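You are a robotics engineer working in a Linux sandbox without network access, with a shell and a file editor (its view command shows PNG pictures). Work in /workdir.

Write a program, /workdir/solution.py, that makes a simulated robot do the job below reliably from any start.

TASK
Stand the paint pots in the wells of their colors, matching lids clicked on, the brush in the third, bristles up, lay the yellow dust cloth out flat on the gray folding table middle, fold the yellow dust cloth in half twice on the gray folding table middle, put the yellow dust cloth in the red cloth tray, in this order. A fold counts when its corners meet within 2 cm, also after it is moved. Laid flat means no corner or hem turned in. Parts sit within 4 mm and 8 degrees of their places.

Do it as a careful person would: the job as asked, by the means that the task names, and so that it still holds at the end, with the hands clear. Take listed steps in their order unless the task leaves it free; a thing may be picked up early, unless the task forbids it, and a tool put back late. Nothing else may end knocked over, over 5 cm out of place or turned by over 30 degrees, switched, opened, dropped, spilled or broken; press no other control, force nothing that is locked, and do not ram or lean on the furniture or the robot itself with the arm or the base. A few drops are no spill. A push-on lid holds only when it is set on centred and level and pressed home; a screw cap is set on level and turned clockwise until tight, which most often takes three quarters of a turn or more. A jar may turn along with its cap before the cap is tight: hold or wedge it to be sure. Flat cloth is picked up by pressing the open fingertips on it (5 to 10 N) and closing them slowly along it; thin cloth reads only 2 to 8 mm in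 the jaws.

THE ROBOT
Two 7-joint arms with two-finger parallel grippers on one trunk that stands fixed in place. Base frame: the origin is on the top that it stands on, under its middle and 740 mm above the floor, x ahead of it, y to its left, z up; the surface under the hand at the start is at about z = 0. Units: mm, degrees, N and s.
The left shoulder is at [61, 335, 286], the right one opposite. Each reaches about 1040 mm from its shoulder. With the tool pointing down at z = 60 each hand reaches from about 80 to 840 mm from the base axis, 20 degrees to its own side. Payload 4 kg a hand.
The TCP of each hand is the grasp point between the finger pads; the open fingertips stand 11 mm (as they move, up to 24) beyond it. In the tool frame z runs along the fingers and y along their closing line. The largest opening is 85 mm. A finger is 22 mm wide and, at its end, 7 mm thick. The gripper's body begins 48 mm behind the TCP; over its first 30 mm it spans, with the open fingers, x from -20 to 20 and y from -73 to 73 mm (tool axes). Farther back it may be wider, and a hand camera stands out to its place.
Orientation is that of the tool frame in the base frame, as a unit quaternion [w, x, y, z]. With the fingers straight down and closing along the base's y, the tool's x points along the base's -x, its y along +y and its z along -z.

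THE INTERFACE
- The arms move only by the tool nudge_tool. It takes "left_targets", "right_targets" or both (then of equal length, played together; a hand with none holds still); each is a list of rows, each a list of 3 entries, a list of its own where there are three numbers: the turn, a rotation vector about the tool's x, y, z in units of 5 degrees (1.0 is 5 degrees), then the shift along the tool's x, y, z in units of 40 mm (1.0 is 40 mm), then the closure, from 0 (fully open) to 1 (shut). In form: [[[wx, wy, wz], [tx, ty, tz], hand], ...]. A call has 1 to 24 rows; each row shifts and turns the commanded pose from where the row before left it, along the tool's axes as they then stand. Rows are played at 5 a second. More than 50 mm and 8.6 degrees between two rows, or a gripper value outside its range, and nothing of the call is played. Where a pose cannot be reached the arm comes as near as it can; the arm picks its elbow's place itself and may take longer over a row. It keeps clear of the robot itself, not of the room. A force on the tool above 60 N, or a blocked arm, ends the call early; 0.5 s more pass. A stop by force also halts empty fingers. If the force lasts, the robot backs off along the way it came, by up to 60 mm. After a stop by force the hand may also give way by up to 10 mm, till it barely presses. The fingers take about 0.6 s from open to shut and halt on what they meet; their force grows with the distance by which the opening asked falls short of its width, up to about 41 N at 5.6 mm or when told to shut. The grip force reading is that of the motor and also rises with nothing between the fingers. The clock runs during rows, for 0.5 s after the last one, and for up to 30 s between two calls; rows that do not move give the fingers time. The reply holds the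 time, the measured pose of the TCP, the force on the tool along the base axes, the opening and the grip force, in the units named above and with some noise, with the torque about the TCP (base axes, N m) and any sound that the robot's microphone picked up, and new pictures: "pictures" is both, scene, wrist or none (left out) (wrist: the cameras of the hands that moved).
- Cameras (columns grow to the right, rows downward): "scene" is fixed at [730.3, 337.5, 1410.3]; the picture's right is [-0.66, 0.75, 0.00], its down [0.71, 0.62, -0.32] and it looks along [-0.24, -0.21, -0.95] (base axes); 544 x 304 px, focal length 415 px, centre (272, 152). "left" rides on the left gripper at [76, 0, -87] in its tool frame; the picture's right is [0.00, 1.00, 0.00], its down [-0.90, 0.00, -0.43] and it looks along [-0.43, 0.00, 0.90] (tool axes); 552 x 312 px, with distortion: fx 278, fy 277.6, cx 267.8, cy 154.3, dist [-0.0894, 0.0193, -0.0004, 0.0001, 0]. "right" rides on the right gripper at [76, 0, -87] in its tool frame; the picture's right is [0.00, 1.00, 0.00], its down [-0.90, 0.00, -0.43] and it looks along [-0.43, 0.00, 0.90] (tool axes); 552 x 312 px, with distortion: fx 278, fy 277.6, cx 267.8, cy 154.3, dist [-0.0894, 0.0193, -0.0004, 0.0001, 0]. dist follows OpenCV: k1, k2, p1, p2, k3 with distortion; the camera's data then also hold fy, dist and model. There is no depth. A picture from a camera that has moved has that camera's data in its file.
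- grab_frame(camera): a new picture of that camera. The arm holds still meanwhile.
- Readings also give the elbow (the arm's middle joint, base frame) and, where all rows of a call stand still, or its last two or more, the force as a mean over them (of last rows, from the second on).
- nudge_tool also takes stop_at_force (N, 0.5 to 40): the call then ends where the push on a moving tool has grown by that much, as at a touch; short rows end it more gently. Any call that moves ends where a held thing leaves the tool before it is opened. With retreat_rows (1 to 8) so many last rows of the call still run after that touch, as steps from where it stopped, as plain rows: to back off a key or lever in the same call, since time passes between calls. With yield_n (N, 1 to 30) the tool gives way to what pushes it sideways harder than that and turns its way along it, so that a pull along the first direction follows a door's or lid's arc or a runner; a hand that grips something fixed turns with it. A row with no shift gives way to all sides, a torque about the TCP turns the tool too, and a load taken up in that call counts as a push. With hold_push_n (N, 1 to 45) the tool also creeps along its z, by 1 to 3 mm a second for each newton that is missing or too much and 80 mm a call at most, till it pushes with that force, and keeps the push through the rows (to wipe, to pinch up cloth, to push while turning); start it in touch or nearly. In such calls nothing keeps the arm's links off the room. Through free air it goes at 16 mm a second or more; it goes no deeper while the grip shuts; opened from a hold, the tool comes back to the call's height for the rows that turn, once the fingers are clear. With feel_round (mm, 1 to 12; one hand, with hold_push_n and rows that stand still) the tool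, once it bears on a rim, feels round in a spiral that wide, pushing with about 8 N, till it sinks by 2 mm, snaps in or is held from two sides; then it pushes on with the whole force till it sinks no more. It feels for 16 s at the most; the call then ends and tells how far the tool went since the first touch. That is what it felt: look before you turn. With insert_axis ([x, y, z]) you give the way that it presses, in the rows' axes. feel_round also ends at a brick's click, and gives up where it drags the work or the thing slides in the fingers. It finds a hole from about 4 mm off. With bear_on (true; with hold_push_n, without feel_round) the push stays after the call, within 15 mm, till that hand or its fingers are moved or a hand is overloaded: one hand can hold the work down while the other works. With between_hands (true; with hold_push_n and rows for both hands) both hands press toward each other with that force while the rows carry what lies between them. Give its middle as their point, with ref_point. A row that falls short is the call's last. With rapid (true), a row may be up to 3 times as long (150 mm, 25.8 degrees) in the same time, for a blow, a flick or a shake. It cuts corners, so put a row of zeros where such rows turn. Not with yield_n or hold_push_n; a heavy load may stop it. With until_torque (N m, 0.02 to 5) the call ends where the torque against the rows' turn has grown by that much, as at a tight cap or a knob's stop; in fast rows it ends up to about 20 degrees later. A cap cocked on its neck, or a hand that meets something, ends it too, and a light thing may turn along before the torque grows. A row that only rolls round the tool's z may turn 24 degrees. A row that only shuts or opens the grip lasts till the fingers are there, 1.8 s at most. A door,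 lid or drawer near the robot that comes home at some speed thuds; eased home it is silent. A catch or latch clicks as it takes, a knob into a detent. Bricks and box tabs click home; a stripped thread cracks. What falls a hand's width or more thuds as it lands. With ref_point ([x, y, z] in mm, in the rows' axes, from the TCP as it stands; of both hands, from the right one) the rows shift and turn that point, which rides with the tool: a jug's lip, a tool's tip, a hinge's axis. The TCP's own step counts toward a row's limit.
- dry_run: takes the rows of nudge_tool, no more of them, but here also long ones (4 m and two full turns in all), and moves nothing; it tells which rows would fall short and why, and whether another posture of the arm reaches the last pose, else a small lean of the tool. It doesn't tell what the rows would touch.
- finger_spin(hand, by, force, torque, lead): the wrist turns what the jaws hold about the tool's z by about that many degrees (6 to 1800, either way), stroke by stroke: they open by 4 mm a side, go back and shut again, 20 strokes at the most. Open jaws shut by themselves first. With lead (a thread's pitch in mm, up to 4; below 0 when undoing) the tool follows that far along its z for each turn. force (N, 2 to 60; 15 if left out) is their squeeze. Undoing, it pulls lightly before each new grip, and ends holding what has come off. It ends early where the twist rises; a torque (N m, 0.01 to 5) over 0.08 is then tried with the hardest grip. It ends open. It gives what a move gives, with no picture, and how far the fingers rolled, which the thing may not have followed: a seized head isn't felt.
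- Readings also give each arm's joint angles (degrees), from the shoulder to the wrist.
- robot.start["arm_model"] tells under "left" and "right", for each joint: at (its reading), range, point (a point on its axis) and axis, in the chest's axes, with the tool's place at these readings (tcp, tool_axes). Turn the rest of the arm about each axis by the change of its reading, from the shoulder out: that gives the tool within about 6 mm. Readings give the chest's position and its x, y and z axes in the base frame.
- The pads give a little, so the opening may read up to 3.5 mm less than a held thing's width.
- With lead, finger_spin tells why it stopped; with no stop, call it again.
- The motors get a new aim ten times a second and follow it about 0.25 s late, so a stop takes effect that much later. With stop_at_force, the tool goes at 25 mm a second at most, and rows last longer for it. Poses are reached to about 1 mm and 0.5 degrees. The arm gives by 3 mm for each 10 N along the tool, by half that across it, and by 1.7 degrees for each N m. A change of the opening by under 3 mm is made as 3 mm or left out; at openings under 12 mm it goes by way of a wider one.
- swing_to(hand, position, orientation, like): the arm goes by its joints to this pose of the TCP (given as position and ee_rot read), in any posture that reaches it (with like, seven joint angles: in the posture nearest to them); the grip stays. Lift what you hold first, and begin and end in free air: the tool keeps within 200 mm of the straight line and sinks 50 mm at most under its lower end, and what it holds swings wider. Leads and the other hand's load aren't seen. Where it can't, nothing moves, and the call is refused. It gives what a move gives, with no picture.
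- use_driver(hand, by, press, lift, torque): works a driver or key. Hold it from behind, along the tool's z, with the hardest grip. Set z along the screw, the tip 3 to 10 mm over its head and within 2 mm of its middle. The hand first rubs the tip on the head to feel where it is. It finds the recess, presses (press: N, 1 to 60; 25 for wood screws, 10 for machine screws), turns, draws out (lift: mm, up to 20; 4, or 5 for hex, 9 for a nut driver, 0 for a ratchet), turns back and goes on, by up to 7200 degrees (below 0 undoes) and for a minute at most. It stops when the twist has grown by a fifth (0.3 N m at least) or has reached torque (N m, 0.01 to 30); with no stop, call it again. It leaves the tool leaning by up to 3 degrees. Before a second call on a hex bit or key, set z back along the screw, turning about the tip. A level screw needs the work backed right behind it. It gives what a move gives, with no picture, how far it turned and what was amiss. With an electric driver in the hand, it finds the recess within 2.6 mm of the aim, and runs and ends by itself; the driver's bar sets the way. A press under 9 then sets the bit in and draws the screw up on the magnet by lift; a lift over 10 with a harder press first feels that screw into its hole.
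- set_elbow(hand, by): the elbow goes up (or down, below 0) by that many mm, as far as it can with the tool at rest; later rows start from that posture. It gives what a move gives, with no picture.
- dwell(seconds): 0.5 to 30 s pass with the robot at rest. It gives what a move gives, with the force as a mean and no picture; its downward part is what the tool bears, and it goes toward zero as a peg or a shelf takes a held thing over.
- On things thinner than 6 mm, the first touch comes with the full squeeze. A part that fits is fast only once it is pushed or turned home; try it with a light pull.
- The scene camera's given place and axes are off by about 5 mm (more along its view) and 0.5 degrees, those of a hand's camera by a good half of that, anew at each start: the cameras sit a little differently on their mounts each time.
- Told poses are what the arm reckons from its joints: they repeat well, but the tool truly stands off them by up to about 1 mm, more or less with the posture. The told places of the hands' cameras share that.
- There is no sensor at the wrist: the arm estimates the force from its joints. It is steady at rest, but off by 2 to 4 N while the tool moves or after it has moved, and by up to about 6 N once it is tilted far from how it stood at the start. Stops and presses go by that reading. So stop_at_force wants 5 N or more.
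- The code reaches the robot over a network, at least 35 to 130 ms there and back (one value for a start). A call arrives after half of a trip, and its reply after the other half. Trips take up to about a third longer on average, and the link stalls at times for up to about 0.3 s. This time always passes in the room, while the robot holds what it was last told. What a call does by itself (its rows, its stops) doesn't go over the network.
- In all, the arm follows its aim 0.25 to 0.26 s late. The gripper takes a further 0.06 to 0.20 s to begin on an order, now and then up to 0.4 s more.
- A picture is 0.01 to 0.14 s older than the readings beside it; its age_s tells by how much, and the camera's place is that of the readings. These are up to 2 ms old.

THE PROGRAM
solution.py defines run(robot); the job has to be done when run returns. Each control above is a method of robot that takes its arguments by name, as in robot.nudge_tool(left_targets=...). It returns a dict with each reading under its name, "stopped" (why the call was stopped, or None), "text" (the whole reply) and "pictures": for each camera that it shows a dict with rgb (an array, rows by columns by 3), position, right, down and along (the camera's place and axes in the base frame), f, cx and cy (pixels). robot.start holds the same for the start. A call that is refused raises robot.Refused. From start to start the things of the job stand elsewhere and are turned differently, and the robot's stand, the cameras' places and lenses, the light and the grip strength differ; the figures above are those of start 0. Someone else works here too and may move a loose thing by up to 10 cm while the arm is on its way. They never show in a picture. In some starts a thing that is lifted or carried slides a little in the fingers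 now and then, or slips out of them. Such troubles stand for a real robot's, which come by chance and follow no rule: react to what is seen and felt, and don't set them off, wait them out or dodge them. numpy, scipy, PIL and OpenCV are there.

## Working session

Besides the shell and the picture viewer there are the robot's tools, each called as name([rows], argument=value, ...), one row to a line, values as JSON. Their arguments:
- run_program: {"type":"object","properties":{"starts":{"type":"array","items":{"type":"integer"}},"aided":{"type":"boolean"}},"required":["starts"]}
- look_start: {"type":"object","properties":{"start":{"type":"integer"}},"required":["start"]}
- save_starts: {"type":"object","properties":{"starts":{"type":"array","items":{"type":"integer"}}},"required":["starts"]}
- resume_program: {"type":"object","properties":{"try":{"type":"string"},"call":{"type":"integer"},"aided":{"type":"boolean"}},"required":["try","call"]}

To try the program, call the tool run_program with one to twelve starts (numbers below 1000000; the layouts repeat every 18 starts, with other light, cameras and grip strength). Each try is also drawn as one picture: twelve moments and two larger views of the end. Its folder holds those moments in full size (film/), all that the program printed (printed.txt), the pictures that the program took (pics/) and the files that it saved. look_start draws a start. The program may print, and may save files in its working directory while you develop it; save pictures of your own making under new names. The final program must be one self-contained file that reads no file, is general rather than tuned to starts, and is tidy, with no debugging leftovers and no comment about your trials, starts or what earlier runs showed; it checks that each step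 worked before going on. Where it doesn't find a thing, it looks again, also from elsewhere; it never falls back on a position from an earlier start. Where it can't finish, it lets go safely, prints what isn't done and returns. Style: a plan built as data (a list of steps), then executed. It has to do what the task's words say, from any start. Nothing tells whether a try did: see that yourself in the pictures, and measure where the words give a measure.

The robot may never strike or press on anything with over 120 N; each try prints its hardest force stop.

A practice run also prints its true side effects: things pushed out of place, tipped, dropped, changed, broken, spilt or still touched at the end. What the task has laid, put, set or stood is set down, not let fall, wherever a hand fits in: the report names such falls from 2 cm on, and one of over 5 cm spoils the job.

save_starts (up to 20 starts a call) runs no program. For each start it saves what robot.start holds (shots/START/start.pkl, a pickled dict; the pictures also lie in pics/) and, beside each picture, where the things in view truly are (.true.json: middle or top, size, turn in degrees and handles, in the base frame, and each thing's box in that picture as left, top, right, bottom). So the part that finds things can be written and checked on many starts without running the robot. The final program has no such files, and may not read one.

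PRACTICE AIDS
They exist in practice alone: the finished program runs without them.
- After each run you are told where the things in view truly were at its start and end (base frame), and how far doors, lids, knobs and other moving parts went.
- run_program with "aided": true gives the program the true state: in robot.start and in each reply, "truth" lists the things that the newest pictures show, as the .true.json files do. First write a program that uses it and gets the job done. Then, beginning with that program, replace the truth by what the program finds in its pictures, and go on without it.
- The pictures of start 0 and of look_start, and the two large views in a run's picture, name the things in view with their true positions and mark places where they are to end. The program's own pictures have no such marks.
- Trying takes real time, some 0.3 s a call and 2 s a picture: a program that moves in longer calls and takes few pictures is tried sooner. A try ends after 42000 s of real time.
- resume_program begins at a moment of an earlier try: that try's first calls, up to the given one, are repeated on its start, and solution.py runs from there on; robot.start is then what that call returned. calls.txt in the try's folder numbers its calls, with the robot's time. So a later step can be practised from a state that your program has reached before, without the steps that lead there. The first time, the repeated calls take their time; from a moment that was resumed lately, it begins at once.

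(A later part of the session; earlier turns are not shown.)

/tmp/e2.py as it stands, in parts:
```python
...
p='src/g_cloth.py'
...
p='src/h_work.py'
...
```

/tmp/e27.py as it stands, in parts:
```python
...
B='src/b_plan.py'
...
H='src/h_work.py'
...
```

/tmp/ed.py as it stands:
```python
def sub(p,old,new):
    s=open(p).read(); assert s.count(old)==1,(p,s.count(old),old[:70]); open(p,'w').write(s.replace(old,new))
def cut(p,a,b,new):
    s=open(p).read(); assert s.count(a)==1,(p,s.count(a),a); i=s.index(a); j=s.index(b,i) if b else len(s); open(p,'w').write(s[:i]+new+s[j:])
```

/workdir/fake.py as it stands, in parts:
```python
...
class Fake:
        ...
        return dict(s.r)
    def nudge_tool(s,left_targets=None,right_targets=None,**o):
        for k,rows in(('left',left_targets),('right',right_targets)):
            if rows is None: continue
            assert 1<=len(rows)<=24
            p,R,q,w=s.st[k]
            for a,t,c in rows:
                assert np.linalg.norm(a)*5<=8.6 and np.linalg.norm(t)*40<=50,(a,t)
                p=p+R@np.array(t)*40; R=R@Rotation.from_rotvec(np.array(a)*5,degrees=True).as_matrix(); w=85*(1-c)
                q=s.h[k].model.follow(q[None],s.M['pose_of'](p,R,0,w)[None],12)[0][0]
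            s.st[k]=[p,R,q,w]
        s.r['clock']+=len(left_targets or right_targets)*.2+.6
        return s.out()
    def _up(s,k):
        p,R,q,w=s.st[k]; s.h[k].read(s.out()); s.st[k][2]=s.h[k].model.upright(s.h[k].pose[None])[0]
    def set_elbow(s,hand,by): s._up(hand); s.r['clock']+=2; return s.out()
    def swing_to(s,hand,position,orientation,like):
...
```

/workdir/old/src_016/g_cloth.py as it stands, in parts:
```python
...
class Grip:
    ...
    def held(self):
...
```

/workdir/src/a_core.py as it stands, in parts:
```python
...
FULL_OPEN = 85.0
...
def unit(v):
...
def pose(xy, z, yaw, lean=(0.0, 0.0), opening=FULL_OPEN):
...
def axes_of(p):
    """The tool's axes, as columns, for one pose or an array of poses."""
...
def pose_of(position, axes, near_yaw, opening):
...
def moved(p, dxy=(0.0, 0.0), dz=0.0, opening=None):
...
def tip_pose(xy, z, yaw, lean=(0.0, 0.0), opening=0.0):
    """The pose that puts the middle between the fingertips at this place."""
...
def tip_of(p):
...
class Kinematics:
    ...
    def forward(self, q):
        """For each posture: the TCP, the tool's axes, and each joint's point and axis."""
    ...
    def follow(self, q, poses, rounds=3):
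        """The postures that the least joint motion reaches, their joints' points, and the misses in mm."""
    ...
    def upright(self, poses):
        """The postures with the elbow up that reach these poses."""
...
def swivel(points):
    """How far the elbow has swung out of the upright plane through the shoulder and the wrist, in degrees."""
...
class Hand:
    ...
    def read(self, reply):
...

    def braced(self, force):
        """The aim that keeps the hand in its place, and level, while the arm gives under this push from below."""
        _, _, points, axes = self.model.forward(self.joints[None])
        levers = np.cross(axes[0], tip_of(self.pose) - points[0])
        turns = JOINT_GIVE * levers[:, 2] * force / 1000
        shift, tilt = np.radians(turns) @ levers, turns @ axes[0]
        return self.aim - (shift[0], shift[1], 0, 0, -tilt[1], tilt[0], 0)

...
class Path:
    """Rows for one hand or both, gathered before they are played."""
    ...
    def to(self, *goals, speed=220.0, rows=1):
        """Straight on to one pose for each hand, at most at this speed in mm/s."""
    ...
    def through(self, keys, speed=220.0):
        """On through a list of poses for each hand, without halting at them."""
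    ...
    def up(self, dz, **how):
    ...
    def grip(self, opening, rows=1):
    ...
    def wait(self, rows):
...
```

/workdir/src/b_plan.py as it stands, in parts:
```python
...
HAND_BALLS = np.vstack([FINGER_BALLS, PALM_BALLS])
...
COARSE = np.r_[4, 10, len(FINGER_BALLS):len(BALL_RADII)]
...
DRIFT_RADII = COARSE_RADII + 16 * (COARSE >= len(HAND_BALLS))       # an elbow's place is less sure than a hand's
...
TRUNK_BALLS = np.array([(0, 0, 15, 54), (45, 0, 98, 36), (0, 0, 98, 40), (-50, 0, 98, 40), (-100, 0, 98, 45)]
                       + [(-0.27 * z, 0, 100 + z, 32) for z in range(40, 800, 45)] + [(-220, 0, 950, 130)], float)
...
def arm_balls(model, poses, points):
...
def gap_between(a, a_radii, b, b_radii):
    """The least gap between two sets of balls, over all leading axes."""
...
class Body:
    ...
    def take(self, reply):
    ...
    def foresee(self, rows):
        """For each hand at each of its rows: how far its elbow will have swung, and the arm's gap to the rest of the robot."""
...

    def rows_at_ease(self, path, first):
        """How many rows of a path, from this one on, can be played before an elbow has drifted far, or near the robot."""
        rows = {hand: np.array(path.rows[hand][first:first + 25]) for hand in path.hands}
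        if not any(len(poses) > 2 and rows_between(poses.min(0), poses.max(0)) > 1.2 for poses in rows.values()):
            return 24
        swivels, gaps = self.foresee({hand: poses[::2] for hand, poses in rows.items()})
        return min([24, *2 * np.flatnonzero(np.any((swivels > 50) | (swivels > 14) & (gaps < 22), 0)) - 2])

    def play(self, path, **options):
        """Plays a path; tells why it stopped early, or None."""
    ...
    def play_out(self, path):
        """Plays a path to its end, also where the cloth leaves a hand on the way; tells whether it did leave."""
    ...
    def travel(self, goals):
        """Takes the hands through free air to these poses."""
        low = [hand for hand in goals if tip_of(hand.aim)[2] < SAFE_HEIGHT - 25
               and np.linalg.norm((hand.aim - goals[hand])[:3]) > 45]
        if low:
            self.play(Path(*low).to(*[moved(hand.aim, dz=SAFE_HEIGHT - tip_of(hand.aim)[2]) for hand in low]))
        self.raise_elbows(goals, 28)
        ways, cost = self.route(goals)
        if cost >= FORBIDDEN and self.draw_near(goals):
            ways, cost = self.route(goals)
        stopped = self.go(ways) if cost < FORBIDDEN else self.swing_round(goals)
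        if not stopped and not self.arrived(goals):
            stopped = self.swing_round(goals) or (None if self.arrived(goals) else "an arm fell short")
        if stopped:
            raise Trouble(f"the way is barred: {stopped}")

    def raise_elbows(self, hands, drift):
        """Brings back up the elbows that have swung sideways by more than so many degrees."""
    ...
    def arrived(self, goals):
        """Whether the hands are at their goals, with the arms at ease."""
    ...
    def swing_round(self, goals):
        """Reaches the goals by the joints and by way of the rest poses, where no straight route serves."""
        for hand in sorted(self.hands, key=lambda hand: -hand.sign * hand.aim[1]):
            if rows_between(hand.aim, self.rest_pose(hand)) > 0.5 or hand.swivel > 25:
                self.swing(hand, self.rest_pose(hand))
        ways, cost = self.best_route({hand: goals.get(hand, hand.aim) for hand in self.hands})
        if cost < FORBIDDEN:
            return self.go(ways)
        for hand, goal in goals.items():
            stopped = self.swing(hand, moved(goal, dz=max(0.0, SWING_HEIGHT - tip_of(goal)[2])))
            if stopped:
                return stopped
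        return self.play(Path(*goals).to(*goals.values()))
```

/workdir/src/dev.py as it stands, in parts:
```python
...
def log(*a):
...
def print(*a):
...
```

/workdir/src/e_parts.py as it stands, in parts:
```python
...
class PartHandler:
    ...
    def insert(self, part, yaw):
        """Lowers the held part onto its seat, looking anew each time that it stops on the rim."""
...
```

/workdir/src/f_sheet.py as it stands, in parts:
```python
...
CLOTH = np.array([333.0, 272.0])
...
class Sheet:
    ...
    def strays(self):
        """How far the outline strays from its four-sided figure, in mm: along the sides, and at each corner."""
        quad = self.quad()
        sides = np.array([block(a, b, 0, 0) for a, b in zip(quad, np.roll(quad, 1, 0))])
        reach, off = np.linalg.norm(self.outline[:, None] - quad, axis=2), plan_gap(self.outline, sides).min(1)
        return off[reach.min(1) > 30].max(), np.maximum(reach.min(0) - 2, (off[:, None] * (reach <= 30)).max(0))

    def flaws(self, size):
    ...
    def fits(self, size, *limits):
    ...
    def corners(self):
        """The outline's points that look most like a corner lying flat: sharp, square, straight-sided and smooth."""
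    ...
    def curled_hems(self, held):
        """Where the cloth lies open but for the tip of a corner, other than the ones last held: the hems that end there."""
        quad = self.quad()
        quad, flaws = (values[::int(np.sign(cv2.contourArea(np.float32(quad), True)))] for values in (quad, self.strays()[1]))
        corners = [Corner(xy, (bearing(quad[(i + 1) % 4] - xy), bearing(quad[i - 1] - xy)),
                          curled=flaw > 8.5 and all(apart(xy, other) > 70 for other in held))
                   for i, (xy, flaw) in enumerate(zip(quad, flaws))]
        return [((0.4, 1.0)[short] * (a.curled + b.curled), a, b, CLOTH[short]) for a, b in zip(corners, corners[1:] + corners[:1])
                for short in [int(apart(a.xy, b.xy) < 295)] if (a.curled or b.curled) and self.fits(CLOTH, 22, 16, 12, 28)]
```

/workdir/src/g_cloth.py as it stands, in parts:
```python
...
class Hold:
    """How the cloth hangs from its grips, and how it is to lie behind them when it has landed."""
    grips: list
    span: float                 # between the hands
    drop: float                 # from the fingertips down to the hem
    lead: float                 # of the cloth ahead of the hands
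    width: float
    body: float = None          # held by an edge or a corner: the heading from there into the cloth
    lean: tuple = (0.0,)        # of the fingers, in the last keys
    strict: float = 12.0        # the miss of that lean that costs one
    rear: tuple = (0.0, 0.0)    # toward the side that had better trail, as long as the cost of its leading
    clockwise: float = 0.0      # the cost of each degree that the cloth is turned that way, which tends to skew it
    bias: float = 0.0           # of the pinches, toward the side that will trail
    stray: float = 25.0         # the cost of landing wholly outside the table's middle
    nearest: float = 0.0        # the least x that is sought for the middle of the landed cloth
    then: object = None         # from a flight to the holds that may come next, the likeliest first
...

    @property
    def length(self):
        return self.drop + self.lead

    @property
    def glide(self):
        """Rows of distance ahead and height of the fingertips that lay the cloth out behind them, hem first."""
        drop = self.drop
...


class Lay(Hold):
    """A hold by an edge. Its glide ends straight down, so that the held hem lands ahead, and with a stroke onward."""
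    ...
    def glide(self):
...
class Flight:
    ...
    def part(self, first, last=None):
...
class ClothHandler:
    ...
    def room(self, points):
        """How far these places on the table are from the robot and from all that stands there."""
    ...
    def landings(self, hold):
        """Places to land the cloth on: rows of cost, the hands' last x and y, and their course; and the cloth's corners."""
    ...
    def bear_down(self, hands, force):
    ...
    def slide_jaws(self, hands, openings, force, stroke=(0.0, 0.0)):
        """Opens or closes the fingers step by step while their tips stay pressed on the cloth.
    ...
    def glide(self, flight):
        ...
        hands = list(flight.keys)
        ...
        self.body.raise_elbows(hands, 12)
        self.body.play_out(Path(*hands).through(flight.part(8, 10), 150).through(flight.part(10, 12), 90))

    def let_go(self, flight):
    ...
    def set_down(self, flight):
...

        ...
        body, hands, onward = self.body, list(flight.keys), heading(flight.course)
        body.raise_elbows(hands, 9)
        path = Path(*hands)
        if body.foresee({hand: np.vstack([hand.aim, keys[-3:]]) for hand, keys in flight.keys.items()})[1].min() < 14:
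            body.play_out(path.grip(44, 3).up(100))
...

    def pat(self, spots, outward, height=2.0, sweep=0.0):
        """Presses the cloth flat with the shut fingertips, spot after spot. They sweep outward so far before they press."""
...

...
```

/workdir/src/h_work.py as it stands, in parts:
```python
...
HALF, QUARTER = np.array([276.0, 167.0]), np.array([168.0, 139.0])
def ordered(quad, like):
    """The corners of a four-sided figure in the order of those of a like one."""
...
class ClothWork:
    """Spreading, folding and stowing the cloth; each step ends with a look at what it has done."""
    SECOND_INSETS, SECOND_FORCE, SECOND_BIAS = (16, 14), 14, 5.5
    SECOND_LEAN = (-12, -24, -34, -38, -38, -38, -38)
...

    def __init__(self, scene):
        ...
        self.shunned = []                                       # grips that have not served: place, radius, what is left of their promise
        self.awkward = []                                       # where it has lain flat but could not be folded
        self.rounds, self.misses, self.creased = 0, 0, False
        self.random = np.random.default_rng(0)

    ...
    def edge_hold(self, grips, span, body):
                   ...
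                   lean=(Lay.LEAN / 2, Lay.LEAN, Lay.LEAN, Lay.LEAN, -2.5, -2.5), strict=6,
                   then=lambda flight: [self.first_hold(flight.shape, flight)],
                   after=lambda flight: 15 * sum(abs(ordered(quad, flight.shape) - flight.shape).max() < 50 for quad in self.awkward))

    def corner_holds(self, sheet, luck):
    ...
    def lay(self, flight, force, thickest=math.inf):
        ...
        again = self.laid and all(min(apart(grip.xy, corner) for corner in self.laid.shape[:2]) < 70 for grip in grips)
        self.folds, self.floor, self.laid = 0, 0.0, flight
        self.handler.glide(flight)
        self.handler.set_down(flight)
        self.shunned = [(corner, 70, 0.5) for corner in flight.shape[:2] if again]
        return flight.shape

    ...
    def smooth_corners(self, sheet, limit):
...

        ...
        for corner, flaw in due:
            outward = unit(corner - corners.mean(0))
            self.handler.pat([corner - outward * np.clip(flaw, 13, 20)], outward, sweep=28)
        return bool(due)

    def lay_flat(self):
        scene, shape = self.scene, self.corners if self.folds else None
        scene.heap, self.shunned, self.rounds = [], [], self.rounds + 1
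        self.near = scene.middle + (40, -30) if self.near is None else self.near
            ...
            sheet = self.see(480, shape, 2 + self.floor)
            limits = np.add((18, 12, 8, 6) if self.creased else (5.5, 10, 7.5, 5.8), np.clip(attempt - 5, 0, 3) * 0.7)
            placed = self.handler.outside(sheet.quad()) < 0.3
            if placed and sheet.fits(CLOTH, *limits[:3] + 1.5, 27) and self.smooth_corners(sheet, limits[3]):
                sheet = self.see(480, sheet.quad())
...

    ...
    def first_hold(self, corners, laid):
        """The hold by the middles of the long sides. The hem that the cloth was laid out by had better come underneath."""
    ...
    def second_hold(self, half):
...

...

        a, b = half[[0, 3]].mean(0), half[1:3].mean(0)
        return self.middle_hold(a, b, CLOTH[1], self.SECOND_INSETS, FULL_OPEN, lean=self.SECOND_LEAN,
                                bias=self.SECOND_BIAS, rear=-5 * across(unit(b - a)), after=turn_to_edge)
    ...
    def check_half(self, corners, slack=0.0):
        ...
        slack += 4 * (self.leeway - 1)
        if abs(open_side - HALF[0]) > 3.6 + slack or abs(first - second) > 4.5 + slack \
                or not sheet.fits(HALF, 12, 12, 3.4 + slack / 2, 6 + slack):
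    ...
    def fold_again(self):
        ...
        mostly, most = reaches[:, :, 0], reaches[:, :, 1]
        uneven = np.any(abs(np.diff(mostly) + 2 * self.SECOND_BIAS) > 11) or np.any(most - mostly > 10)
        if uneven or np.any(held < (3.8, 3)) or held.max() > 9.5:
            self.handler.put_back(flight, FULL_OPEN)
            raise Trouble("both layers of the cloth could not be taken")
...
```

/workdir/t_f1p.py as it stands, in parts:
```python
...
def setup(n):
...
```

```bash
cd /workdir && for a in 030_start126:1085.9 030_start125:223.4 030_start139:1042.6; do s=${a%:*}; t=${a#*:}; n=$(grep -n "^\[$t\]" runs/$s/log.txt | head -1 | cut -d: -f1); echo "== $s"; sed -n "$((n-8)),$((n+9))p" runs/$s/log.txt | grep -v "^     r\|SHOT" | sed 's/| err.*| q/| q/' | cut -c1-130; done; cat > /tmp/t_b.py <<'E'
import sys; sys.path.insert(0,'/workdir')
from t_f1p import *
W=setup(126); L=W.body.left
for q in ([-66,-43,-122,133,-89,34,-18],[-73,-44,-124,135,-107,25,156],[108,48,59,128,103,-55,-176],[109,48,41,105,-44,46,-44],[70,33,-9,135,7,12,-101]):
    q=np.radians([q]); t,A,pts,ax=L.model.forward(q); p=pose_of(t[0],A[0],0,2); B=arm_balls(L.model,p[None],pts)[0,COARSE]
    D=np.linalg.norm(B[:,None]-TRUNK_BALLS[:,:3],axis=2)-DRIFT_RADII[:,None]-TRUNK_BALLS[:,3]; i,j=np.unravel_index(D.argmin(),D.shape)
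    print(p.round(),'elbow',pts[0,3].round(),'ball',COARSE[i]-len(HAND_BALLS),B[i].round(),'trunk',TRUNK_BALLS[j],D.min().round())
E
python3 /tmp/t_b.py
```

```text
== 030_start126
     l 85.6 -78.5 352.9 -15.7 0.1 0.1 2.8 | q 74 14 -16 82 4 84 -75
     TEXT ['hardest press of base, trunk or arm so far: 66 N']
EV 1073 change_span taut 261 gain 18 
[1077.0] play_out<_outed<glide rows 19 real 42  
     l 8.5 219.0 325.9 29.9 3.2 10.1 2.8 | q 71 -21 -25 118 -6 92 -124
     TEXT ['hardest press of base, trunk or arm so far: 66 N']
[1085.9] play_out<_outed<glide rows 18 real 73  
     l 164.3 -42.4 50.1 30.2 7.3 -15.2 2.8 | q -66 -43 -122 133 -89 34 -18
     TEXT ['hardest press of base, trunk or arm so far: 66 N']
EV 1086 glide [2.8, 2.8] | n95 open 0.88 top 43 z [17,19,1,1] 03:289 12:294 01:278 23:267
[1091.3] play_out<_outed<set_down rows 7 real 34  
     l 166.3 -49.7 29.8 29.9 -1.5 2.0 2.8 | q -82 -45 -138 113 -45 42 -59
     TEXT ['hardest press of base, trunk or arm so far: 66 N']
== 030_start125
[205.8] play_out<_outed<hang rows 4 real 16  
     l 95.2 41.6 353.1 -204.7 -0.1 0.1 2.8 | q 48 -2 -33 100 -1 82 124
EV 206 change_span taut 255 gain 12 
[210.0] play_out<_outed<glide rows 18 real 41  
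     l 28.0 189.4 326.3 -119.9 1.7 7.1 2.8 | q 34 -27 -38 116 -12 91 52
[223.4] play_out<_outed<glide rows 18 real 101  
     l 243.1 -23.4 49.8 -120.0 18.0 -15.2 2.8 | q -73 -44 -124 135 -107 25 156
EV 223 glide [2.8, 2.8] | n36 open 0.87 top 43 z [1,1,20,20] 03:293 12:282 01:272 23:278
[229.9] play_out<_outed<set_down rows 6 real 26  
     l 242.8 -23.9 136.6 -120.2 17.9 -15.4 43.7 | q -63 -30 -113 130 -60 24 114
[233.9] go<travel<see rows 12 real 9  
== 030_start139
[1031.6] play_out<_outed<hang rows 4 real 14  
     l 127.5 -52.8 353.0 -7.5 0.1 0.3 2.8 | q 82 11 2 86 0 84 -72
EV 1032 change_span taut 259 gain 16 
[1035.4] play_out<_outed<glide rows 16 real 42  
     l 31.4 169.7 326.1 30.0 0.8 5.3 2.8 | q 87 -16 -8 116 -2 85 -125
[1042.6] play_out<_outed<glide rows 18 real 76  
     l 184.5 -93.1 49.4 30.3 13.8 -22.9 2.8 | q -70 -43 -132 132 -118 25 6
EV 1043 glide [2.8, 2.8] | n95 open 0.88 top 43 z [20,15,5,1] 03:277 12:288 01:275 23:253
[1049.3] play_out<_outed<set_down rows 10 real 34  
     l 184.7 -95.5 29.1 30.1 6.6 -7.0 2.8 | q -103 -38 -175 116 -175 -18 72
[1050.7] bear_down<set_down<lay rows 4 real 16 {'hold_push_n': 9} 
     l 185.0 -96.1 26.2 30.2 6.5 -6.8 2.8 | q -104 -39 -176 116 -175 -17 72
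[161. -39.  50.  31.   7. -15.   2.] elbow [-72.  70. 590.] ball 4 [-72.  70. 590.] trunk [-132.3    0.   590.    32. ] -9.0
[ 248.  -22.   52. -120.   19.  -15.    2.] elbow [-41.  51. 585.] ball 4 [-41.  51. 585.] trunk [-120.15    0.    545.     32.  ] 0.0
[131. -34.  34.   1. -10.  -9.   2.] elbow [-30.  26. 563.] ball 4 [-30.  26. 563.] trunk [-120.15    0.    545.     32.  ] -6.0
[ 111. -118.   27.   -0.   -1.    1.    2.] elbow [-36.  29. 564.] ball 4 [-36.  29. 564.] trunk [-120.15    0.    545.     32.  ] -11.0
[108.  39.  25.  17.  -3.  -1.   2.] elbow [143. 117. 639.] ball -1 [ 94.  35. 118.] trunk [45.  0. 98. 36.] -5.0
```

```bash
cd /workdir && cat > /tmp/t_q8.py <<'E'
import sys,glob,re,collections; sys.path.insert(0,'/workdir')
from t_f1p import *
W=setup(126); b=W.body; H={'l':b.left,'r':b.right}
def st(h,q):
    tt,A,pts,ax=h.model.forward(np.radians(q)[None]); p=pose_of(tt[0],A[0],0,2); balls=arm_balls(h.model,p[None],pts)[:,COARSE]
    return swivel(pts)[0],gap_between(balls,DRIFT_RADII,TRUNK_BALLS[:,:3],TRUNK_BALLS[:,3])[0]
out=[]
for f in sorted(glob.glob('runs/030*/log.txt')+glob.glob('runs/028*/log.txt')):
    calls=[]
    for l in open(f):
        if l.startswith('['): calls.append([float(l.split()[0][1:-1]),l.split()[1].replace('play_out<_outed<','').split('<')[0],{}])
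        elif (l.startswith('     l ') or l.startswith('     r ')) and calls: calls[-1][2][l.split()[0]]=(np.array(l.split('|')[0].split()[1:],float),np.array(l.split('| q')[1].split(),float))
    for a,c in zip(calls,calls[1:]):
        if a[1]=='glide' and c[1]=='glide':
            for s in a[2]:
                h=H[s]; (p0,q0),(p1,q1)=a[2][s],c[2][s]; out.append((f[5:-8],a[0],s,c[0]-a[0],p0,q0,st(h,q0),p1,q1,st(h,q1)))
for lo,hi in ((-90,-30),(-30,-24),(-24,-18),(-18,-12),(-12,-6),(-6,0),(0,90)):
    r=[o for o in out if lo<=o[5][1]<hi]; print(lo,hi,len(r),'flips',sum(o[8][1]<0 for o in r),'gap<15',sum(o[9][1]<15 for o in r),'sw>30',sum(o[9][0]>30 for o in r))
for o in out:
    if o[8][1]<0 or o[9][1]<15: print(o[0],o[1],o[2],'%.1fs'%o[3],o[4][:3].astype(int),o[5][:4].astype(int),'sw %.0f gap %.0f ->'%o[6],o[7][:3].astype(int),o[8][:4].astype(int),'sw %.0f gap %.0f'%o[9])
print('similar, no flip:')
for o in [o for o in out if o[2]=='l' and o[5][1]<-10 and o[8][1]>0 and o[7][0]<280 and o[7][1]<30][:14]: print(o[0],o[1],o[2],'%.1fs'%o[3],o[4][:3].astype(int),o[5][:4].astype(int),'sw %.0f gap %.0f ->'%o[6],o[7][:3].astype(int),o[8][:4].astype(int),'sw %.0f gap %.0f'%o[9])
E
python3 /tmp/t_q8.py | cut -c1-190
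```

```text
-90 -30 6 flips 2 gap<15 0 sw>30 2
-30 -24 17 flips 2 gap<15 2 sw>30 2
-24 -18 62 flips 1 gap<15 2 sw>30 1
-18 -12 78 flips 1 gap<15 1 sw>30 3
-12 -6 41 flips 0 gap<15 0 sw>30 0
-6 0 62 flips 0 gap<15 0 sw>30 0
0 90 350 flips 3 gap<15 0 sw>30 11
028_start106 814.8 l 8.0s [182 312 327] [ 22 -20   8 119] sw 5 gap 214 -> [105  16  47] [ 24  43 -39 139] sw 27 gap 5
028_start108 981.1 l 20.2s [ 16 228 335] [ 55 -25 -30 117] sw 30 gap 136 -> [180 -41  51] [ -67  -43 -124  137] sw 35 gap -8
028_start108 1089.7 l 5.3s [ 12 183 322] [ -53    4 -146  112] sw 1 gap 40 -> [224 -29  49] [ -75  -39 -142  127] sw 23 gap 30
028_start108 1153.3 l 2.8s [160 215 185] [-100    6 -145  137] sw 2 gap 199 -> [346 166  37] [-139  -57 -147   92] sw 27 gap 214
030_start124 383.1 l 6.3s [366   4 360] [175 -36  96  78] sw 50 gap 214 -> [368   0 360] [175 -37  94  78] sw 52 gap 214
030_start124 389.4 l 10.5s [368   0 360] [175 -37  94  78] sw 52 gap 214 -> [437 194 132] [172 -40 117 120] sw 37 gap 214
030_start125 210.0 l 13.4s [ 28 189 326] [ 34 -27 -38 116] sw 38 gap 63 -> [243 -23  49] [ -73  -44 -124  135] sw 35 gap 0
030_start126 1077.0 l 8.9s [  8 219 325] [ 71 -21 -25 118] sw 20 gap 126 -> [164 -42  50] [ -66  -43 -122  133] sw 36 gap -9
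030_start126 1141.7 l 2.8s [160 218 186] [ -99    6 -144  138] sw 2 gap 200 -> [344 168  36] [-141  -56 -150   93] sw 24 gap 214
030_start139 1035.4 l 7.2s [ 31 169 326] [ 87 -16  -8 116] sw 5 gap 114 -> [184 -93  49] [ -70  -43 -132  132] sw 30 gap -2
similar, no flip:
028_start100 1058.2 l 6.0s [225 313 334] [ 43 -21  24 116] sw 18 gap 214 -> [144   3  52] [ 31  37 -35 138] sw 21 gap 40
028_start101 924.6 l 6.2s [156 239 326] [ 10 -13 -41 115] sw 16 gap 195 -> [161 -63  49] [ 44  38 -27 123] sw 17 gap 16
028_start103 527.6 l 5.4s [143 230 327] [ 50 -19   0 118] sw 1 gap 214 -> [143 -74  49] [ 47  37 -28 134] sw 17 gap 34
028_start103 685.9 l 5.7s [144 264 334] [ 57 -21  12 118] sw 9 gap 214 -> [143 -51  51] [ 38  39 -36 135] sw 23 gap 35
028_start103 1014.5 l 4.1s [146 229 326] [ 42 -19  -5 118] sw 5 gap 214 -> [147 -74  50] [ 47  37 -27 134] sw 17 gap 32
028_start106 814.8 l 8.0s [182 312 327] [ 22 -20   8 119] sw 5 gap 214 -> [105  16  47] [ 24  43 -39 139] sw 27 gap 5
028_start106 878.8 l 6.0s [133 285 335] [ 41 -22  -9 120] sw 9 gap 214 -> [136 -27  50] [ 37  37 -33 135] sw 20 gap 30
028_start106 1100.0 l 5.8s [205 279 335] [ 46 -22  14 118] sw 11 gap 214 -> [128 -26  49] [ 31  41 -41 136] sw 27 gap 24
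028_start107 948.5 l 5.6s [ 24 203 335] [ 56 -23 -28 116] sw 26 gap 138 -> [186 -66  50] [ 96  34  25 135] sw 13 gap 49
028_start109 444.0 l 7.7s [187 314 335] [  8 -19   0 117] sw 1 gap 214 -> [109   6  49] [ 23  44 -41 137] sw 28 gap 16
028_start109 818.9 l 5.0s [200 312 336] [ 23 -18  10 116] sw 6 gap 214 -> [122   3  47] [ 24  43 -39 136] sw 27 gap 24
028_start97 810.5 l 5.2s [148 271 325] [  7 -21 -17 119] sw 15 gap 214 -> [146 -33  51] [ 41  36 -28 138] sw 17 gap 30
028_start98 821.3 l 4.4s [158 289 336] [ 42 -21  10 118] sw 7 gap 214 -> [159 -26  48] [ 38  36 -31 137] sw 19 gap 26
030_start124 296.4 l 5.3s [225 346 336] [-20 -11  -3 112] sw 2 gap 214 -> [142  29  52] [ 28  36 -34 138] sw 20 gap 38
```

```bash
cd /workdir && python3 - <<'E'
exec(open('/tmp/ed.py').read())
sub('fake.py',"""        p,R,q,w=s.st[k]; s.h[k].read(s.out()); s.st[k][2]=s.h[k].model.upright(s.h[k].pose[None])[0]
""","""        p,R,q,w=s.st[k]; s.h[k].read(s.out()); m=s.h[k].model; P=s.h[k].pose[None]; q=q[None].copy(); s.raises=getattr(s,'raises',0)+1
        for i in range(200):
            tcp,_,pts,ax=m.forward(q); J=np.concatenate([np.cross(ax,tcp[:,None]-pts),200*ax],2)[0].T; n=np.linalg.svd(J)[2][-1]
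            z=lambda q:m.forward(q)[2][0,3,2]; best=max((m.follow(q+d*n*.03,P,3)[0] for d in(1,-1)),key=z)
            if z(best)<z(q)+.01 or np.any(np.abs(np.degrees(best[0]))>m.limits[:,1]): break
            q=best
        s.st[k][2]=q[0]
""")
E
cat > t_flip.py <<'E'
import sys,glob
from t_f1p import *
def cases():
  for f in sorted(glob.glob('runs/030*/log.txt')+glob.glob('runs/028*/log.txt')):
    calls=[]
    for l in open(f):
        if l.startswith('['): calls.append([float(l.split()[0][1:-1]),l.split()[1].replace('play_out<_outed<','').split('<')[0],{},l])
        elif (l.startswith('     l ') or l.startswith('     r ')) and calls: calls[-1][2][l.split()[0]]=(np.array(l.split('|')[0].split()[1:],float),np.array(l.split('| q')[1].split(),float))
    for a,c in zip(calls,calls[1:]):
        if a[1]=='glide' and c[1]=='glide' and 'l' in a[2] and a[2]['l'][0][0]<70 and a[2]['l'][1][1]<-10: yield f[5:-8],a,c
W=setup(126); b=W.body; L=b.left; r=b.robot
def st(h):
    pts=h.model.forward(h.joints[None])[2]; balls=arm_balls(h.model,h.pose[None],pts)[:,COARSE]
    return h.swivel,gap_between(balls,DRIFT_RADII,TRUNK_BALLS[:,:3],TRUNK_BALLS[:,3])[0]
for name,a,c in cases():
    (p0,q0),(p1,q1)=a[2]['l'],c[2]['l']; q=L.model.follow(np.radians(q0)[None],p0[None],6)[0][0]
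    r.st['left']=[p0[:3].copy(),axes_of(p0),q,2.]; b.take(r.out()); L.aim=p0.copy(); r.raises=0
    b.raise_elbows([L],12); t0=np.array([*tip_of(p0)]); t1=tip_of(p1)
    keys=[tip_pose((t0+(t1-t0)*u)[:2],z,p1[3],p0[4:6]+(p1[4:6]-p0[4:6])*v,2) for u,z,v in((.22,t0[2]-40,.2),(.63,(t0[2]-18)/2,.6),(.93,44,1),(1,t1[2],1))]
    worst=[999]; nd=r.nudge_tool
    def _nd(**k):
        for row in k['left_targets']: o=nd(left_targets=[row]); L.read(o); worst[0]=min(worst[0],st(L)[1])
        return o
    r.nudge_tool=_nd; b.play(Path(L).through([keys[:2]],150).through([keys[2:]],90)); r.nudge_tool=nd
    print(name,a[0],p0[:3].astype(int),'real',q1[:4].astype(int),'| model',np.degrees(L.joints)[:4].astype(int),'sw %.0f gap %.0f'%st(L),'least %.0f'%worst[0],'raises',r.raises)
E
python3 t_flip.py
```

```text
028_start100 741.9 [ 57 108 266] real [ 57  36  -6 139] | model [ 58  36  -3 138] sw 3 gap 169 least 80 raises 1
028_start105 618.5 [ 27 103 337] real [ 40  32  -5 141] | model [ 66  33  29 142] sw 15 gap 199 least 74 raises 1
028_start106 1169.1 [ -1 105 326] real [ 42  33  -9 141] | model [ 69  34  27 141] sw 14 gap 188 least 57 raises 1
028_start107 948.5 [ 24 203 335] real [ 96  34  25 135] | model [ 90  33  17 134] sw 9 gap 51 least 36 raises 1
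028_start108 981.1 [ 16 228 335] real [ -67  -43 -124  137] | model [ 93  32  21 138] sw 10 gap 39 least 30 raises 1
028_start99 798.8 [ 69 179 263] real [ 55  31   2 141] | model [ 54  30   1 140] sw 0 gap 186 least 110 raises 1
030_start124 478.1 [ 27  83 335] real [ 29  30 -17 141] | model [ 60  30  25 142] sw 12 gap 214 least 60 raises 1
030_start125 210.0 [ 28 189 326] real [ -73  -44 -124  135] | model [ 95  35  32 137] sw 17 gap 82 least 57 raises 1
030_start126 1077.0 [  8 219 325] real [ -66  -43 -122  133] | model [ 82  30   7 134] sw 3 gap 33 least 22 raises 1
030_start128 810.4 [ 18  77 326] real [ 38  37 -24 138] | model [ 46  34 -12 138] sw 8 gap 192 least 47 raises 1
030_start131 232.8 [ 47 180 326] real [ 97  36  28 135] | model [ 96  36  26 134] sw 14 gap 44 least 32 raises 1
030_start131 292.9 [ 47 147 273] real [ 69  35  13 140] | model [ 82  37  30 140] sw 17 gap 142 least 102 raises 0
030_start135 1040.3 [ 32 129 263] real [ 63  36  -8 139] | model [ 59  36 -13 138] sw 9 gap 135 least 78 raises 1
030_start139 1035.4 [ 31 169 326] real [ -70  -43 -132  132] | model [103  37  31 133] sw 18 gap 53 least 34 raises 0
030_start139 1171.4 [ 47 186 335] real [ 95  36  26 134] | model [ 92  35  23 134] sw 13 gap 70 least 53 raises 1
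```

```bash
cd /workdir && awk '/^\[(3[2-9][0-9]|4[0-3][0-9])\./{p=1} /^\[44[0-9]\./{p=0} p' runs/030_start124/log.txt | grep -v "^     r\|SHOT\|^EV" | sed 's/| err.*| q/| q/; s/play_out<_outed<//; s/ real [0-9]*//' | paste - - 2>/dev/null | cut -c1-170 | head -50; grep -c SWING runs/030*/log.txt runs/028*/log.txt | tr '\n' ' '
```

```text
[320.8] go<travel<look rows 2  	     l 153.7 80.5 418.3 9.9 24.8 4.5 85.3 | q 133 -7 31 97 27 99 -111
[321.6] look<see<g rows 1  	     l 154.1 80.7 418.5 10.0 24.9 4.7 85.3 | q 133 -7 31 97 27 99 -111
[356.4] go<travel<press rows 17  	     l 417.3 208.8 155.6 -11.2 9.7 -1.9 40.9 | q 143 -42 96 124 59 58 -67
[360.0] ELBOW  left [143. -42.  96. 124.  59.  58. -67.] -> [170. -17. 148. 123.  19.  34. -24.] right [ 64.  44. -25.  74.  21.  56. -12.] -> [ 66.  44. -19.  74.  16.  
     l 417.3 209.3 39.6 -11.2 9.6 -1.9 40.9 | q 175 -35 152 130 66 18 -69	[363.4] press rows 2  
     l 419.1 207.6 26.1 -11.1 9.6 -1.9 40.9 | q 175 -38 152 130 74 19 -77	[365.3] bear_down<press<pinch rows 4 {'hold_push_n': 9} 
     l 419.3 207.2 24.9 -10.8 9.8 -2.2 39.7 | q 175 -38 151 130 76 19 -80	[367.6] slide_jaws<pinch<g rows 2 {'hold_push_n': 9} 
     l 417.2 207.6 26.1 -10.6 9.7 -2.1 2.9 | q 175 -38 151 130 76 19 -79	[368.7] rise_to rows 3  
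     l 417.8 208.1 49.9 -10.6 9.7 -2.1 2.9 | q 167 -37 140 130 70 26 -74	[371.9] hang rows 12  
     l 415.5 211.2 363.2 -13.5 2.5 -6.2 2.9 | q 127 -24 87 92 21 83 -27	[373.3] hang rows 4  
     l 418.6 210.5 363.1 -13.3 2.4 -6.2 2.9 | q 128 -24 88 92 21 83 -27	[374.7] hang rows 4  
     l 419.7 209.7 363.1 -13.3 2.4 -6.2 2.9 | q 129 -24 88 92 21 83 -27	[376.0] hang rows 4  
     l 421.8 209.0 362.9 -13.3 2.4 -6.2 2.9 | q 129 -24 89 91 21 84 -27	[377.4] hang rows 4  
     l 423.0 209.1 362.5 -13.5 2.2 -6.0 2.9 | q 130 -24 90 91 21 84 -27	[383.1] glide rows 19  
     l 366.0 4.0 360.6 -15.4 -2.9 -5.9 2.9 | q 175 -36 96 78 31 91 -59	[389.4] glide rows 24  stopped in row 2 (left hand): the held thing left the tool; the commanded po
     l 368.8 0.7 360.3 -15.1 -2.8 -6.4 0.3 | q 175 -37 94 78 33 91 -60	[399.9] glide rows 21  
     l 437.7 194.5 132.2 -12.9 17.1 17.0 0.3 | q 172 -40 117 120 68 68 -82	[403.7] set_down rows 26  
     l 422.5 158.8 109.4 -13.8 13.6 11.2 0.3 | q 168 -67 89 120 79 95 -93	[405.1] bear_down<set_down<lay rows 4 {'hold_push_n': 9} 
     l 425.6 161.8 94.0 -13.8 13.5 11.2 0.3 | q 168 -69 91 120 82 94 -94	[407.1] slide_jaws<set_down<lay rows 7 {'hold_push_n': 9} 
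     l 442.0 204.8 68.1 -13.9 13.6 11.3 44.4 | q 162 -72 93 123 86 92 -90	[411.2] set_down rows 4  
     l 441.4 205.1 168.1 -13.9 13.7 11.3 44.4 | q 160 -37 108 117 60 66 -68	[415.7] go<travel<see rows 14  
[422.8] go<travel<look rows 11  	     l 122.3 7.3 368.9 -14.6 24.8 -6.4 85.3 | q 169 44 124 104 -23 80 -29
[423.9] ELBOW ASTRAY left [169.  44. 124. 104. -23.  80. -29.] -> [175.  37. 121. 104. -16.  76. -38.]	[433.2] SWING 
     l 410.0 450.8 259.8 4.9 -0.1 -0.2 85.3 | q -18 12 2 103 0 66 15	[436.9] go<swing_round<travel rows 14  
     l 122.1 7.6 367.4 -14.8 25.0 -6.3 85.3 | q 7 -9 -83 101 16 74 -79	[438.1] ELBOW  left [  7.  -9. -83. 101.  16.  74. -79.] -> [ 11.  -3. -87. 101.  23.  77. -88.]
[438.9] look<see<g rows 1  	     l 121.9 7.3 366.5 -15.0 24.8 -6.3 85.3 | q 11 -3 -87 101 23 77 -88
runs/030_start123/log.txt:2 runs/030_start124/log.txt:1 runs/030_start125/log.txt:0 runs/030_start126/log.txt:4 runs/030_start128/log.txt:0 runs/030_start129/log.txt:0 runs/030_start130/log.txt:0 runs/030_start131/log.txt:1 runs/030_start135/log.txt:0 runs/030_start136/log.txt:0 runs/030_start137/log.txt:2 runs/030_start139/log.txt:1 runs/028_start100/log.txt:0 runs/028_start101/log.txt:0 runs/028_start103/log.txt:0 runs/028_start104/log.txt:0 runs/028_start105/log.txt:2 runs/028_start106/log.txt:2 runs/028_start107/log.txt:0 runs/028_start108/log.txt:2 runs/028_start109/log.txt:2 runs/028_start97/log.txt:0 runs/028_start98/log.txt:0 runs/028_start99/log.txt:0 
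```

```bash
cd /workdir && cat > /tmp/t_tw.py <<'E'
import sys,glob,re,collections; sys.path.insert(0,'/workdir')
from t_f1p import *
W=setup(126); b=W.body; H={'l':b.left,'r':b.right}; n=0
for f in sorted(glob.glob('runs/030*/log.txt')+glob.glob('runs/028*/log.txt')):
    for l in open(f):
        if l.startswith('['): who=l.split()[1]; t=l.split()[0]
        elif (l.startswith('     l ') or l.startswith('     r ')) and who.startswith('go<'):
            p=np.array(l.split('|')[0].split()[1:],float); q=np.array(l.split('| q')[1].split(),float); h=H[l.split()[0]]; n+=1
            if q[1]<0 or q[5]<0 or abs(q[2])>90 or abs(q[4])>100:
                u=np.degrees(h.model.upright(p[None])[0])
                if (q[1]<-5 and u[1]>10) or (q[5]<-10 and u[5]>10) or abs(q[2]-u[2])>100 or abs(q[4]-u[4])>110: print(f[5:-8],t,who,l.split()[0],p[:3].astype(int),q.astype(int),u.astype(int))
print(n)
E
python3 /tmp/t_tw.py | cut -c1-170 | awk '{k=$1; c[k]++; if (c[k]<=6) print}'; grep -n "travel(" src/[c-e]_*.py
```

```text
028_start105 [439.7] go<travel<press l [410 449 260] [102 -31  96 104  32  75 -20] [-18  11   0 102   0  65  13]
028_start105 [481.4] go<travel<look l [137 101 367] [165  44 126 105 -12  90 -61] [  98   -2    0  103   21   93 -124]
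028_start105 [559.6] go<travel<look l [142 110 367] [  39   -8  -52  105 -162  -89   68] [  98   -5    0  106   22   92 -121]
028_start105 [562.7] go<travel<look l [182 100 418] [  37   -7  -46   96 -160  -94   79] [ 89  -5   0  96  23  97 251]
028_start105 [639.8] go<travel<look l [309 226 367] [ -79   25 -103  101   -1   82   86] [ -3  -1   0 102 -23  90 116]
028_start106 [462.4] go<travel<look l [150  53 369] [  57   11  -40   91 -157 -101   36] [ 91   7   1  91  17  97 224]
028_start106 [1194.1] go<travel<look l [289 207 369] [ -80   27 -111  104    0   81   78] [  1  -4   1 105 -23  89 112]
028_start106 [1198.0] go<travel<look l [302 205 418] [ -96   10 -106   94  -16   93   99] [  1  -3   1  95 -23  97 108]
028_start108 [1021.4] go<travel<see l [410 450 259] [-155  -20 -117  102  -19   70   39] [-19  11   0 102   0  65  14]
028_start108 [1026.2] go<travel<look l [132  44 369] [ -45  -10 -130   93   15   92 -116] [  97    6    0   94   20   95 -127]
028_start108 [1029.1] go<travel<look l [114  35 419] [ -45  -10 -132   83   15  102 -115] [  99    6    0   83   19  104 -126]
028_start108 [1066.7] go<travel<press l [175 -84 155] [ -92  -28 -155  102  -14   53   90] [ 74  26   0 102   0  51  73]
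028_start108 [1122.5] go<travel<look l [163  37 419] [ -66  -12 -143   80   15  104 -120] [  89    9    0   80   18  106 -130]
028_start108 [1133.8] go<travel<press l [330 212 153] [-125  -16 -136  126  -15   44  -49] [ 23  11   0 126   0  41 -70]
030_start123 [528.2] go<travel<press l [339 159 144] [165 -29 122 120  29  52 -45] [ 29  18   0 118  -1  46 -14]
030_start124 [356.4] go<travel<press l [417 208 155] [143 -42  96 124  59  58 -67] [ 20  15   1 121   2  32 -10]
030_start124 [422.8] go<travel<look l [122   7 368] [169  44 124 104 -23  80 -29] [102  -1   0 102  26  79 -93]
030_start124 [502.6] go<travel<look l [306 204 368] [ -75   26 -106  102    1   81   78] [  1  -2   1 103 -23  88 112]
030_start125 [245.9] go<travel<look l [190  50 369] [ -67  -12 -140   90   15   93 -119] [  85    8    1   90   19   96 -129]
030_start126 [1103.1] go<travel<see l [410 451 255] [-157  -20 -120  102  -19   70   38] [-19  11   0 103   0  65  14]
030_start126 [1107.8] go<travel<look l [132  45 368] [ -45  -10 -130   93   16   92 -116] [  97    5    0   94   20   95 -127]
030_start126 [1110.6] go<travel<look l [125  43 419] [ -43   -9 -129   84   16  101 -114] [  98    5    0   85   20  104 -125]
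030_start126 [1120.5] go<travel<press l [336 165 154] [-111  -22 -126  121  -24   48  -31] [ 31  14   0 122   0  43 -60]
030_start126 [1156.5] go<draw_near<travel l [290 133 181] [-119  -20 -143  112  -16   64  -55] [ 35  17  -1 113  -4  60 -72]
030_start128 [832.8] go<travel<look l [308 176 369] [ -67   29 -106  101    4   78   70] [  6  -1   1 102 -24  86 107]
030_start130 [1182.7] go<travel<press l [340 131 143] [168 -32 119 118  32  54 -54] [ 33  20   0 116  -1  47 -19]
030_start137 [531.3] go<travel<press l [409 450 259] [103 -41  85 105  41  82 -31] [-19  11   0 102   0  65  14]
030_start137 [573.7] go<travel<look l [158 103 368] [163  42 126 106 -12  88 -59] [  94   -3    0  104   22   92 -121]
030_start137 [734.7] go<travel<pat l [466 295 154] [-134  -40 -112  106  -41   64  -73] [   4   23    0  107    0   48 -115]
030_start137 [748.8] go<travel<look l [287 344 368] [-139   16 -120  107  -11   85   99] [-33  -8   1 108 -22  91 116]
030_start137 [752.0] go<travel<look l [284 354 418] [-146   15 -124   98  -13   95  100] [-36  -8   1  99 -22 100 115]
030_start139 [1060.9] go<travel<look l [157  -5 369] [ -71  -14 -154   85 -164  -92   67] [ 93  12   2  85  20  94 238]
2485
src/e_parts.py:47:        self.body.travel({hand: poses[np.argmin(costs)]})
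src/e_parts.py:89:        body.travel({self.hand: view_pose(*SURVEY[0]), body.right: body.rest_pose(body.right)})
src/e_parts.py:229:            body.travel({hand: moved(low(FULL_OPEN), dz=max(105, part.HEIGHT + 35) - part.GRIP)})
src/e_parts.py:385:        body.travel({hand: way[0]})
```

```bash
cd /workdir && python3 - <<'E'
exec(open('/tmp/ed.py').read())
# corner zones grow with the flaw
sub('src/f_sheet.py',"""        return off[reach.min(1) > 30].max(), np.maximum(reach.min(0) - 2, (off[:, None] * (reach <= 30)).max(0))
""","""        near = reach <= np.clip(1.7 * reach.min(0), 30, 60)
        return off[~near.any(1)].max(initial=0), np.maximum(reach.min(0) - 2, (off[:, None] * near).max(0))
""")
sub('src/f_sheet.py',"self.fits(CLOTH, 22, 16, 12, 28)]","self.fits(CLOTH, 22, 16, 14, 36)]")
p='src/h_work.py'
sub(p,"SECOND_INSETS, SECOND_FORCE, SECOND_BIAS = (16, 14), 14, 5.5","SECOND_INSETS, SECOND_FORCE, SECOND_BIAS = ((30, 14), (36, 14), (36, 14)), 14, 3.5")
sub(p,"CLOTH[1], self.SECOND_INSETS, FULL_OPEN","CLOTH[1], self.SECOND_INSETS[self.rounds % 3], FULL_OPEN")
sub(p,"""        uneven = np.any(abs(np.diff(mostly) + 2 * self.SECOND_BIAS) > 11) or np.any(most - mostly > 10)
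        if uneven or np.any(held < (3.8, 3)) or held.max() > 9.5:
""","""        uneven = np.any(abs(np.diff(mostly) + 1) > 13) or np.any(most - mostly > 11)
        if uneven or np.any(held < (3.7, 2.6)) or held.max() > 9.5:
""")
sub(p,"abs(open_side - HALF[0]) > 3.6 + slack","abs(open_side - HALF[0]) > 4.3 + slack")
sub(p,"else (5.5, 10, 7.5, 5.8)","else (7.5, 10, 7.5, 5.8)")
sub(p,"sheet.fits(CLOTH, *limits[:3] + 1.5, 27)","sheet.fits(CLOTH, *limits[:3] + 1.5, 33)")
sub(p,"""            outward = unit(corner - corners.mean(0))
            self.handler.pat([corner - outward * np.clip(flaw, 13, 20)], outward, sweep=28)
""","""            outward, inset = unit(corner - corners.mean(0)), np.clip(flaw, 13, 20)
            self.handler.pat([corner - outward * inset], outward, sweep=max(28, 2 * flaw + 16 - inset))
""")
sub(p,"""                   then=lambda flight: [self.first_hold(flight.shape, flight)],
                   after=lambda flight: 15 * sum(abs(ordered(quad, flight.shape) - flight.shape).max() < 50 for quad in self.awkward))
""","""                   then=lambda flight: [self.first_hold(flight.shape, flight)], after=self.staleness)

    def staleness(self, flight):
        \"\"\"The cost of laying the cloth where it could not be folded, or just as it has been laid in vain.\"\"\"
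        awkward = sum(abs(ordered(quad, flight.shape) - flight.shape).max() < 50 for quad in self.awkward)
        repeats = sum(abs(shape - flight.shape).max() < 50 for shape in self.landings)
        return 15 * awkward + 5 * max(0, repeats - 1)
""")
sub(p,"""        self.awkward = []                                       # where it has lain flat but could not be folded
""","""        self.awkward = []                                       # where it has lain flat but could not be folded
        self.landings = []                                      # where it has been laid in this round
""")
sub(p,"""        self.folds, self.floor, self.laid = 0, 0.0, flight
        self.handler.glide(flight)
""","""        self.folds, self.floor, self.laid = 0, 0.0, flight
        self.handler.glide(flight)
        self.landings.append(flight.shape)
""")
sub(p,"scene.heap, self.shunned, self.rounds = [], [], self.rounds + 1","scene.heap, self.shunned, self.landings, self.rounds = [], [], [], self.rounds + 1")
p='src/g_cloth.py'
sub(p,"""        self.body.play_out(Path(*hands).through(flight.part(8, 10), 150).through(flight.part(10, 12), 90))
""","""        path = Path(*hands).through(flight.part(8, 10), 150)
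        if any(hand.joints[1] < 0 for hand in hands):   # the upper arm passes the upright, where its elbow may stray
            self.body.play_out(path)
            self.body.raise_elbows(hands, 22)
            path = Path(*hands)
        self.body.play_out(path.through(flight.part(10, 12), 90))
""")
cut(p,"        body.raise_elbows(hands, 9)\n        path = Path(*hands)\n","    def pat(self","""        path, stroke = Path(*hands), onward * np.diff(flight.hold.glide[-2:, 0])
        if any(grip.curled for grip in flight.grips.values()):
            path.to(*[moved(keys[-3], -onward * Lay.BACK, -1) for keys in flight.keys.values()], speed=60)
        landed = [moved(keys[-2], dz=np.linalg.norm(keys[-2, 4:6]) * 0.17) for keys in flight.keys.values()]
        path.through(flight.part(-3, -2), 60).to(*landed, speed=60)
        if body.make_room({hand: np.vstack([rows, moved(rows[-1], stroke)]) for hand, rows in path.rows.items()}):
            body.play_out(path.wait(1))
            if body.make_room({hand: np.array([hand.aim, moved(hand.aim, stroke)]) for hand in hands}):
                self.bear_down(hands, 9)
                self.slide_jaws(hands, np.linspace(12, 44, 5), 9, stroke)
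                body.play_out(Path(*hands).up(30, speed=90).up(70))
                return
        body.play_out(Path(*hands).grip(44, 3).up(100))

""")
p='src/b_plan.py'
sub(p,"""    def rows_at_ease(self""","""    def make_room(self, rows):
        \"\"\"Raises the elbows if these rows would take an arm too near the rest of the robot; tells whether there is room.\"\"\"
        if self.foresee(rows)[1].min() >= 14:
            return True
        self.raise_elbows(rows, 9)
        return self.foresee(rows)[1].min() >= 14

    def rows_at_ease(self""")
sub(p,"        if not stopped and not self.arrived(goals):\n","        if not stopped and (not self.arrived(goals) or any(hand.twisted for hand in goals)):\n")
sub(p,"> 0.5 or hand.swivel > 25:","> 0.5 or hand.swivel > 25 or hand.twisted:")
sub('src/a_core.py',"""    def braced(self, force):""","""    @property
    def twisted(self):
        \"\"\"Whether the shoulder or the wrist has turned over, so that it bends the other way than in the upright posture.\"\"\"
        upright = self.model.upright(self.pose[None])[0]
        return bool(np.any((np.degrees(upright[[1, 5]]) > 8) & (np.degrees(self.joints[[1, 5]]) < -8)))

    def braced(self, force):""")
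E
cat /tmp/ed.py; sed -n '/def set_down/,/def pat/p' src/g_cloth.py
```

```text
def sub(p,old,new):
    s=open(p).read(); assert s.count(old)==1,(p,s.count(old),old[:70]); open(p,'w').write(s.replace(old,new))
def cut(p,a,b,new):
    s=open(p).read(); assert s.count(a)==1,(p,s.count(a),a); i=s.index(a); j=s.index(b,i) if b else len(s); open(p,'w').write(s[:i]+new+s[j:])
    def set_down(self, flight):
        """Lands the held hem. The fingers open, pressed on it, as they stroke onward, and so draw the pinches flat.

        A curled tip is first wiped open on the table. Where the arms have no room for all this, the hem is just let go."""
        body, hands, onward = self.body, list(flight.keys), heading(flight.course)
        path, stroke = Path(*hands), onward * np.diff(flight.hold.glide[-2:, 0])
        if any(grip.curled for grip in flight.grips.values()):
            path.to(*[moved(keys[-3], -onward * Lay.BACK, -1) for keys in flight.keys.values()], speed=60)
        landed = [moved(keys[-2], dz=np.linalg.norm(keys[-2, 4:6]) * 0.17) for keys in flight.keys.values()]
        path.through(flight.part(-3, -2), 60).to(*landed, speed=60)
        if body.make_room({hand: np.vstack([rows, moved(rows[-1], stroke)]) for hand, rows in path.rows.items()}):
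            body.play_out(path.wait(1))
            if body.make_room({hand: np.array([hand.aim, moved(hand.aim, stroke)]) for hand in hands}):
                self.bear_down(hands, 9)
                self.slide_jaws(hands, np.linspace(12, 44, 5), 9, stroke)
                body.play_out(Path(*hands).up(30, speed=90).up(70))
                return
        body.play_out(Path(*hands).grip(44, 3).up(100))

    def pat(self, spots, outward, height=2.0, sweep=0.0):
```

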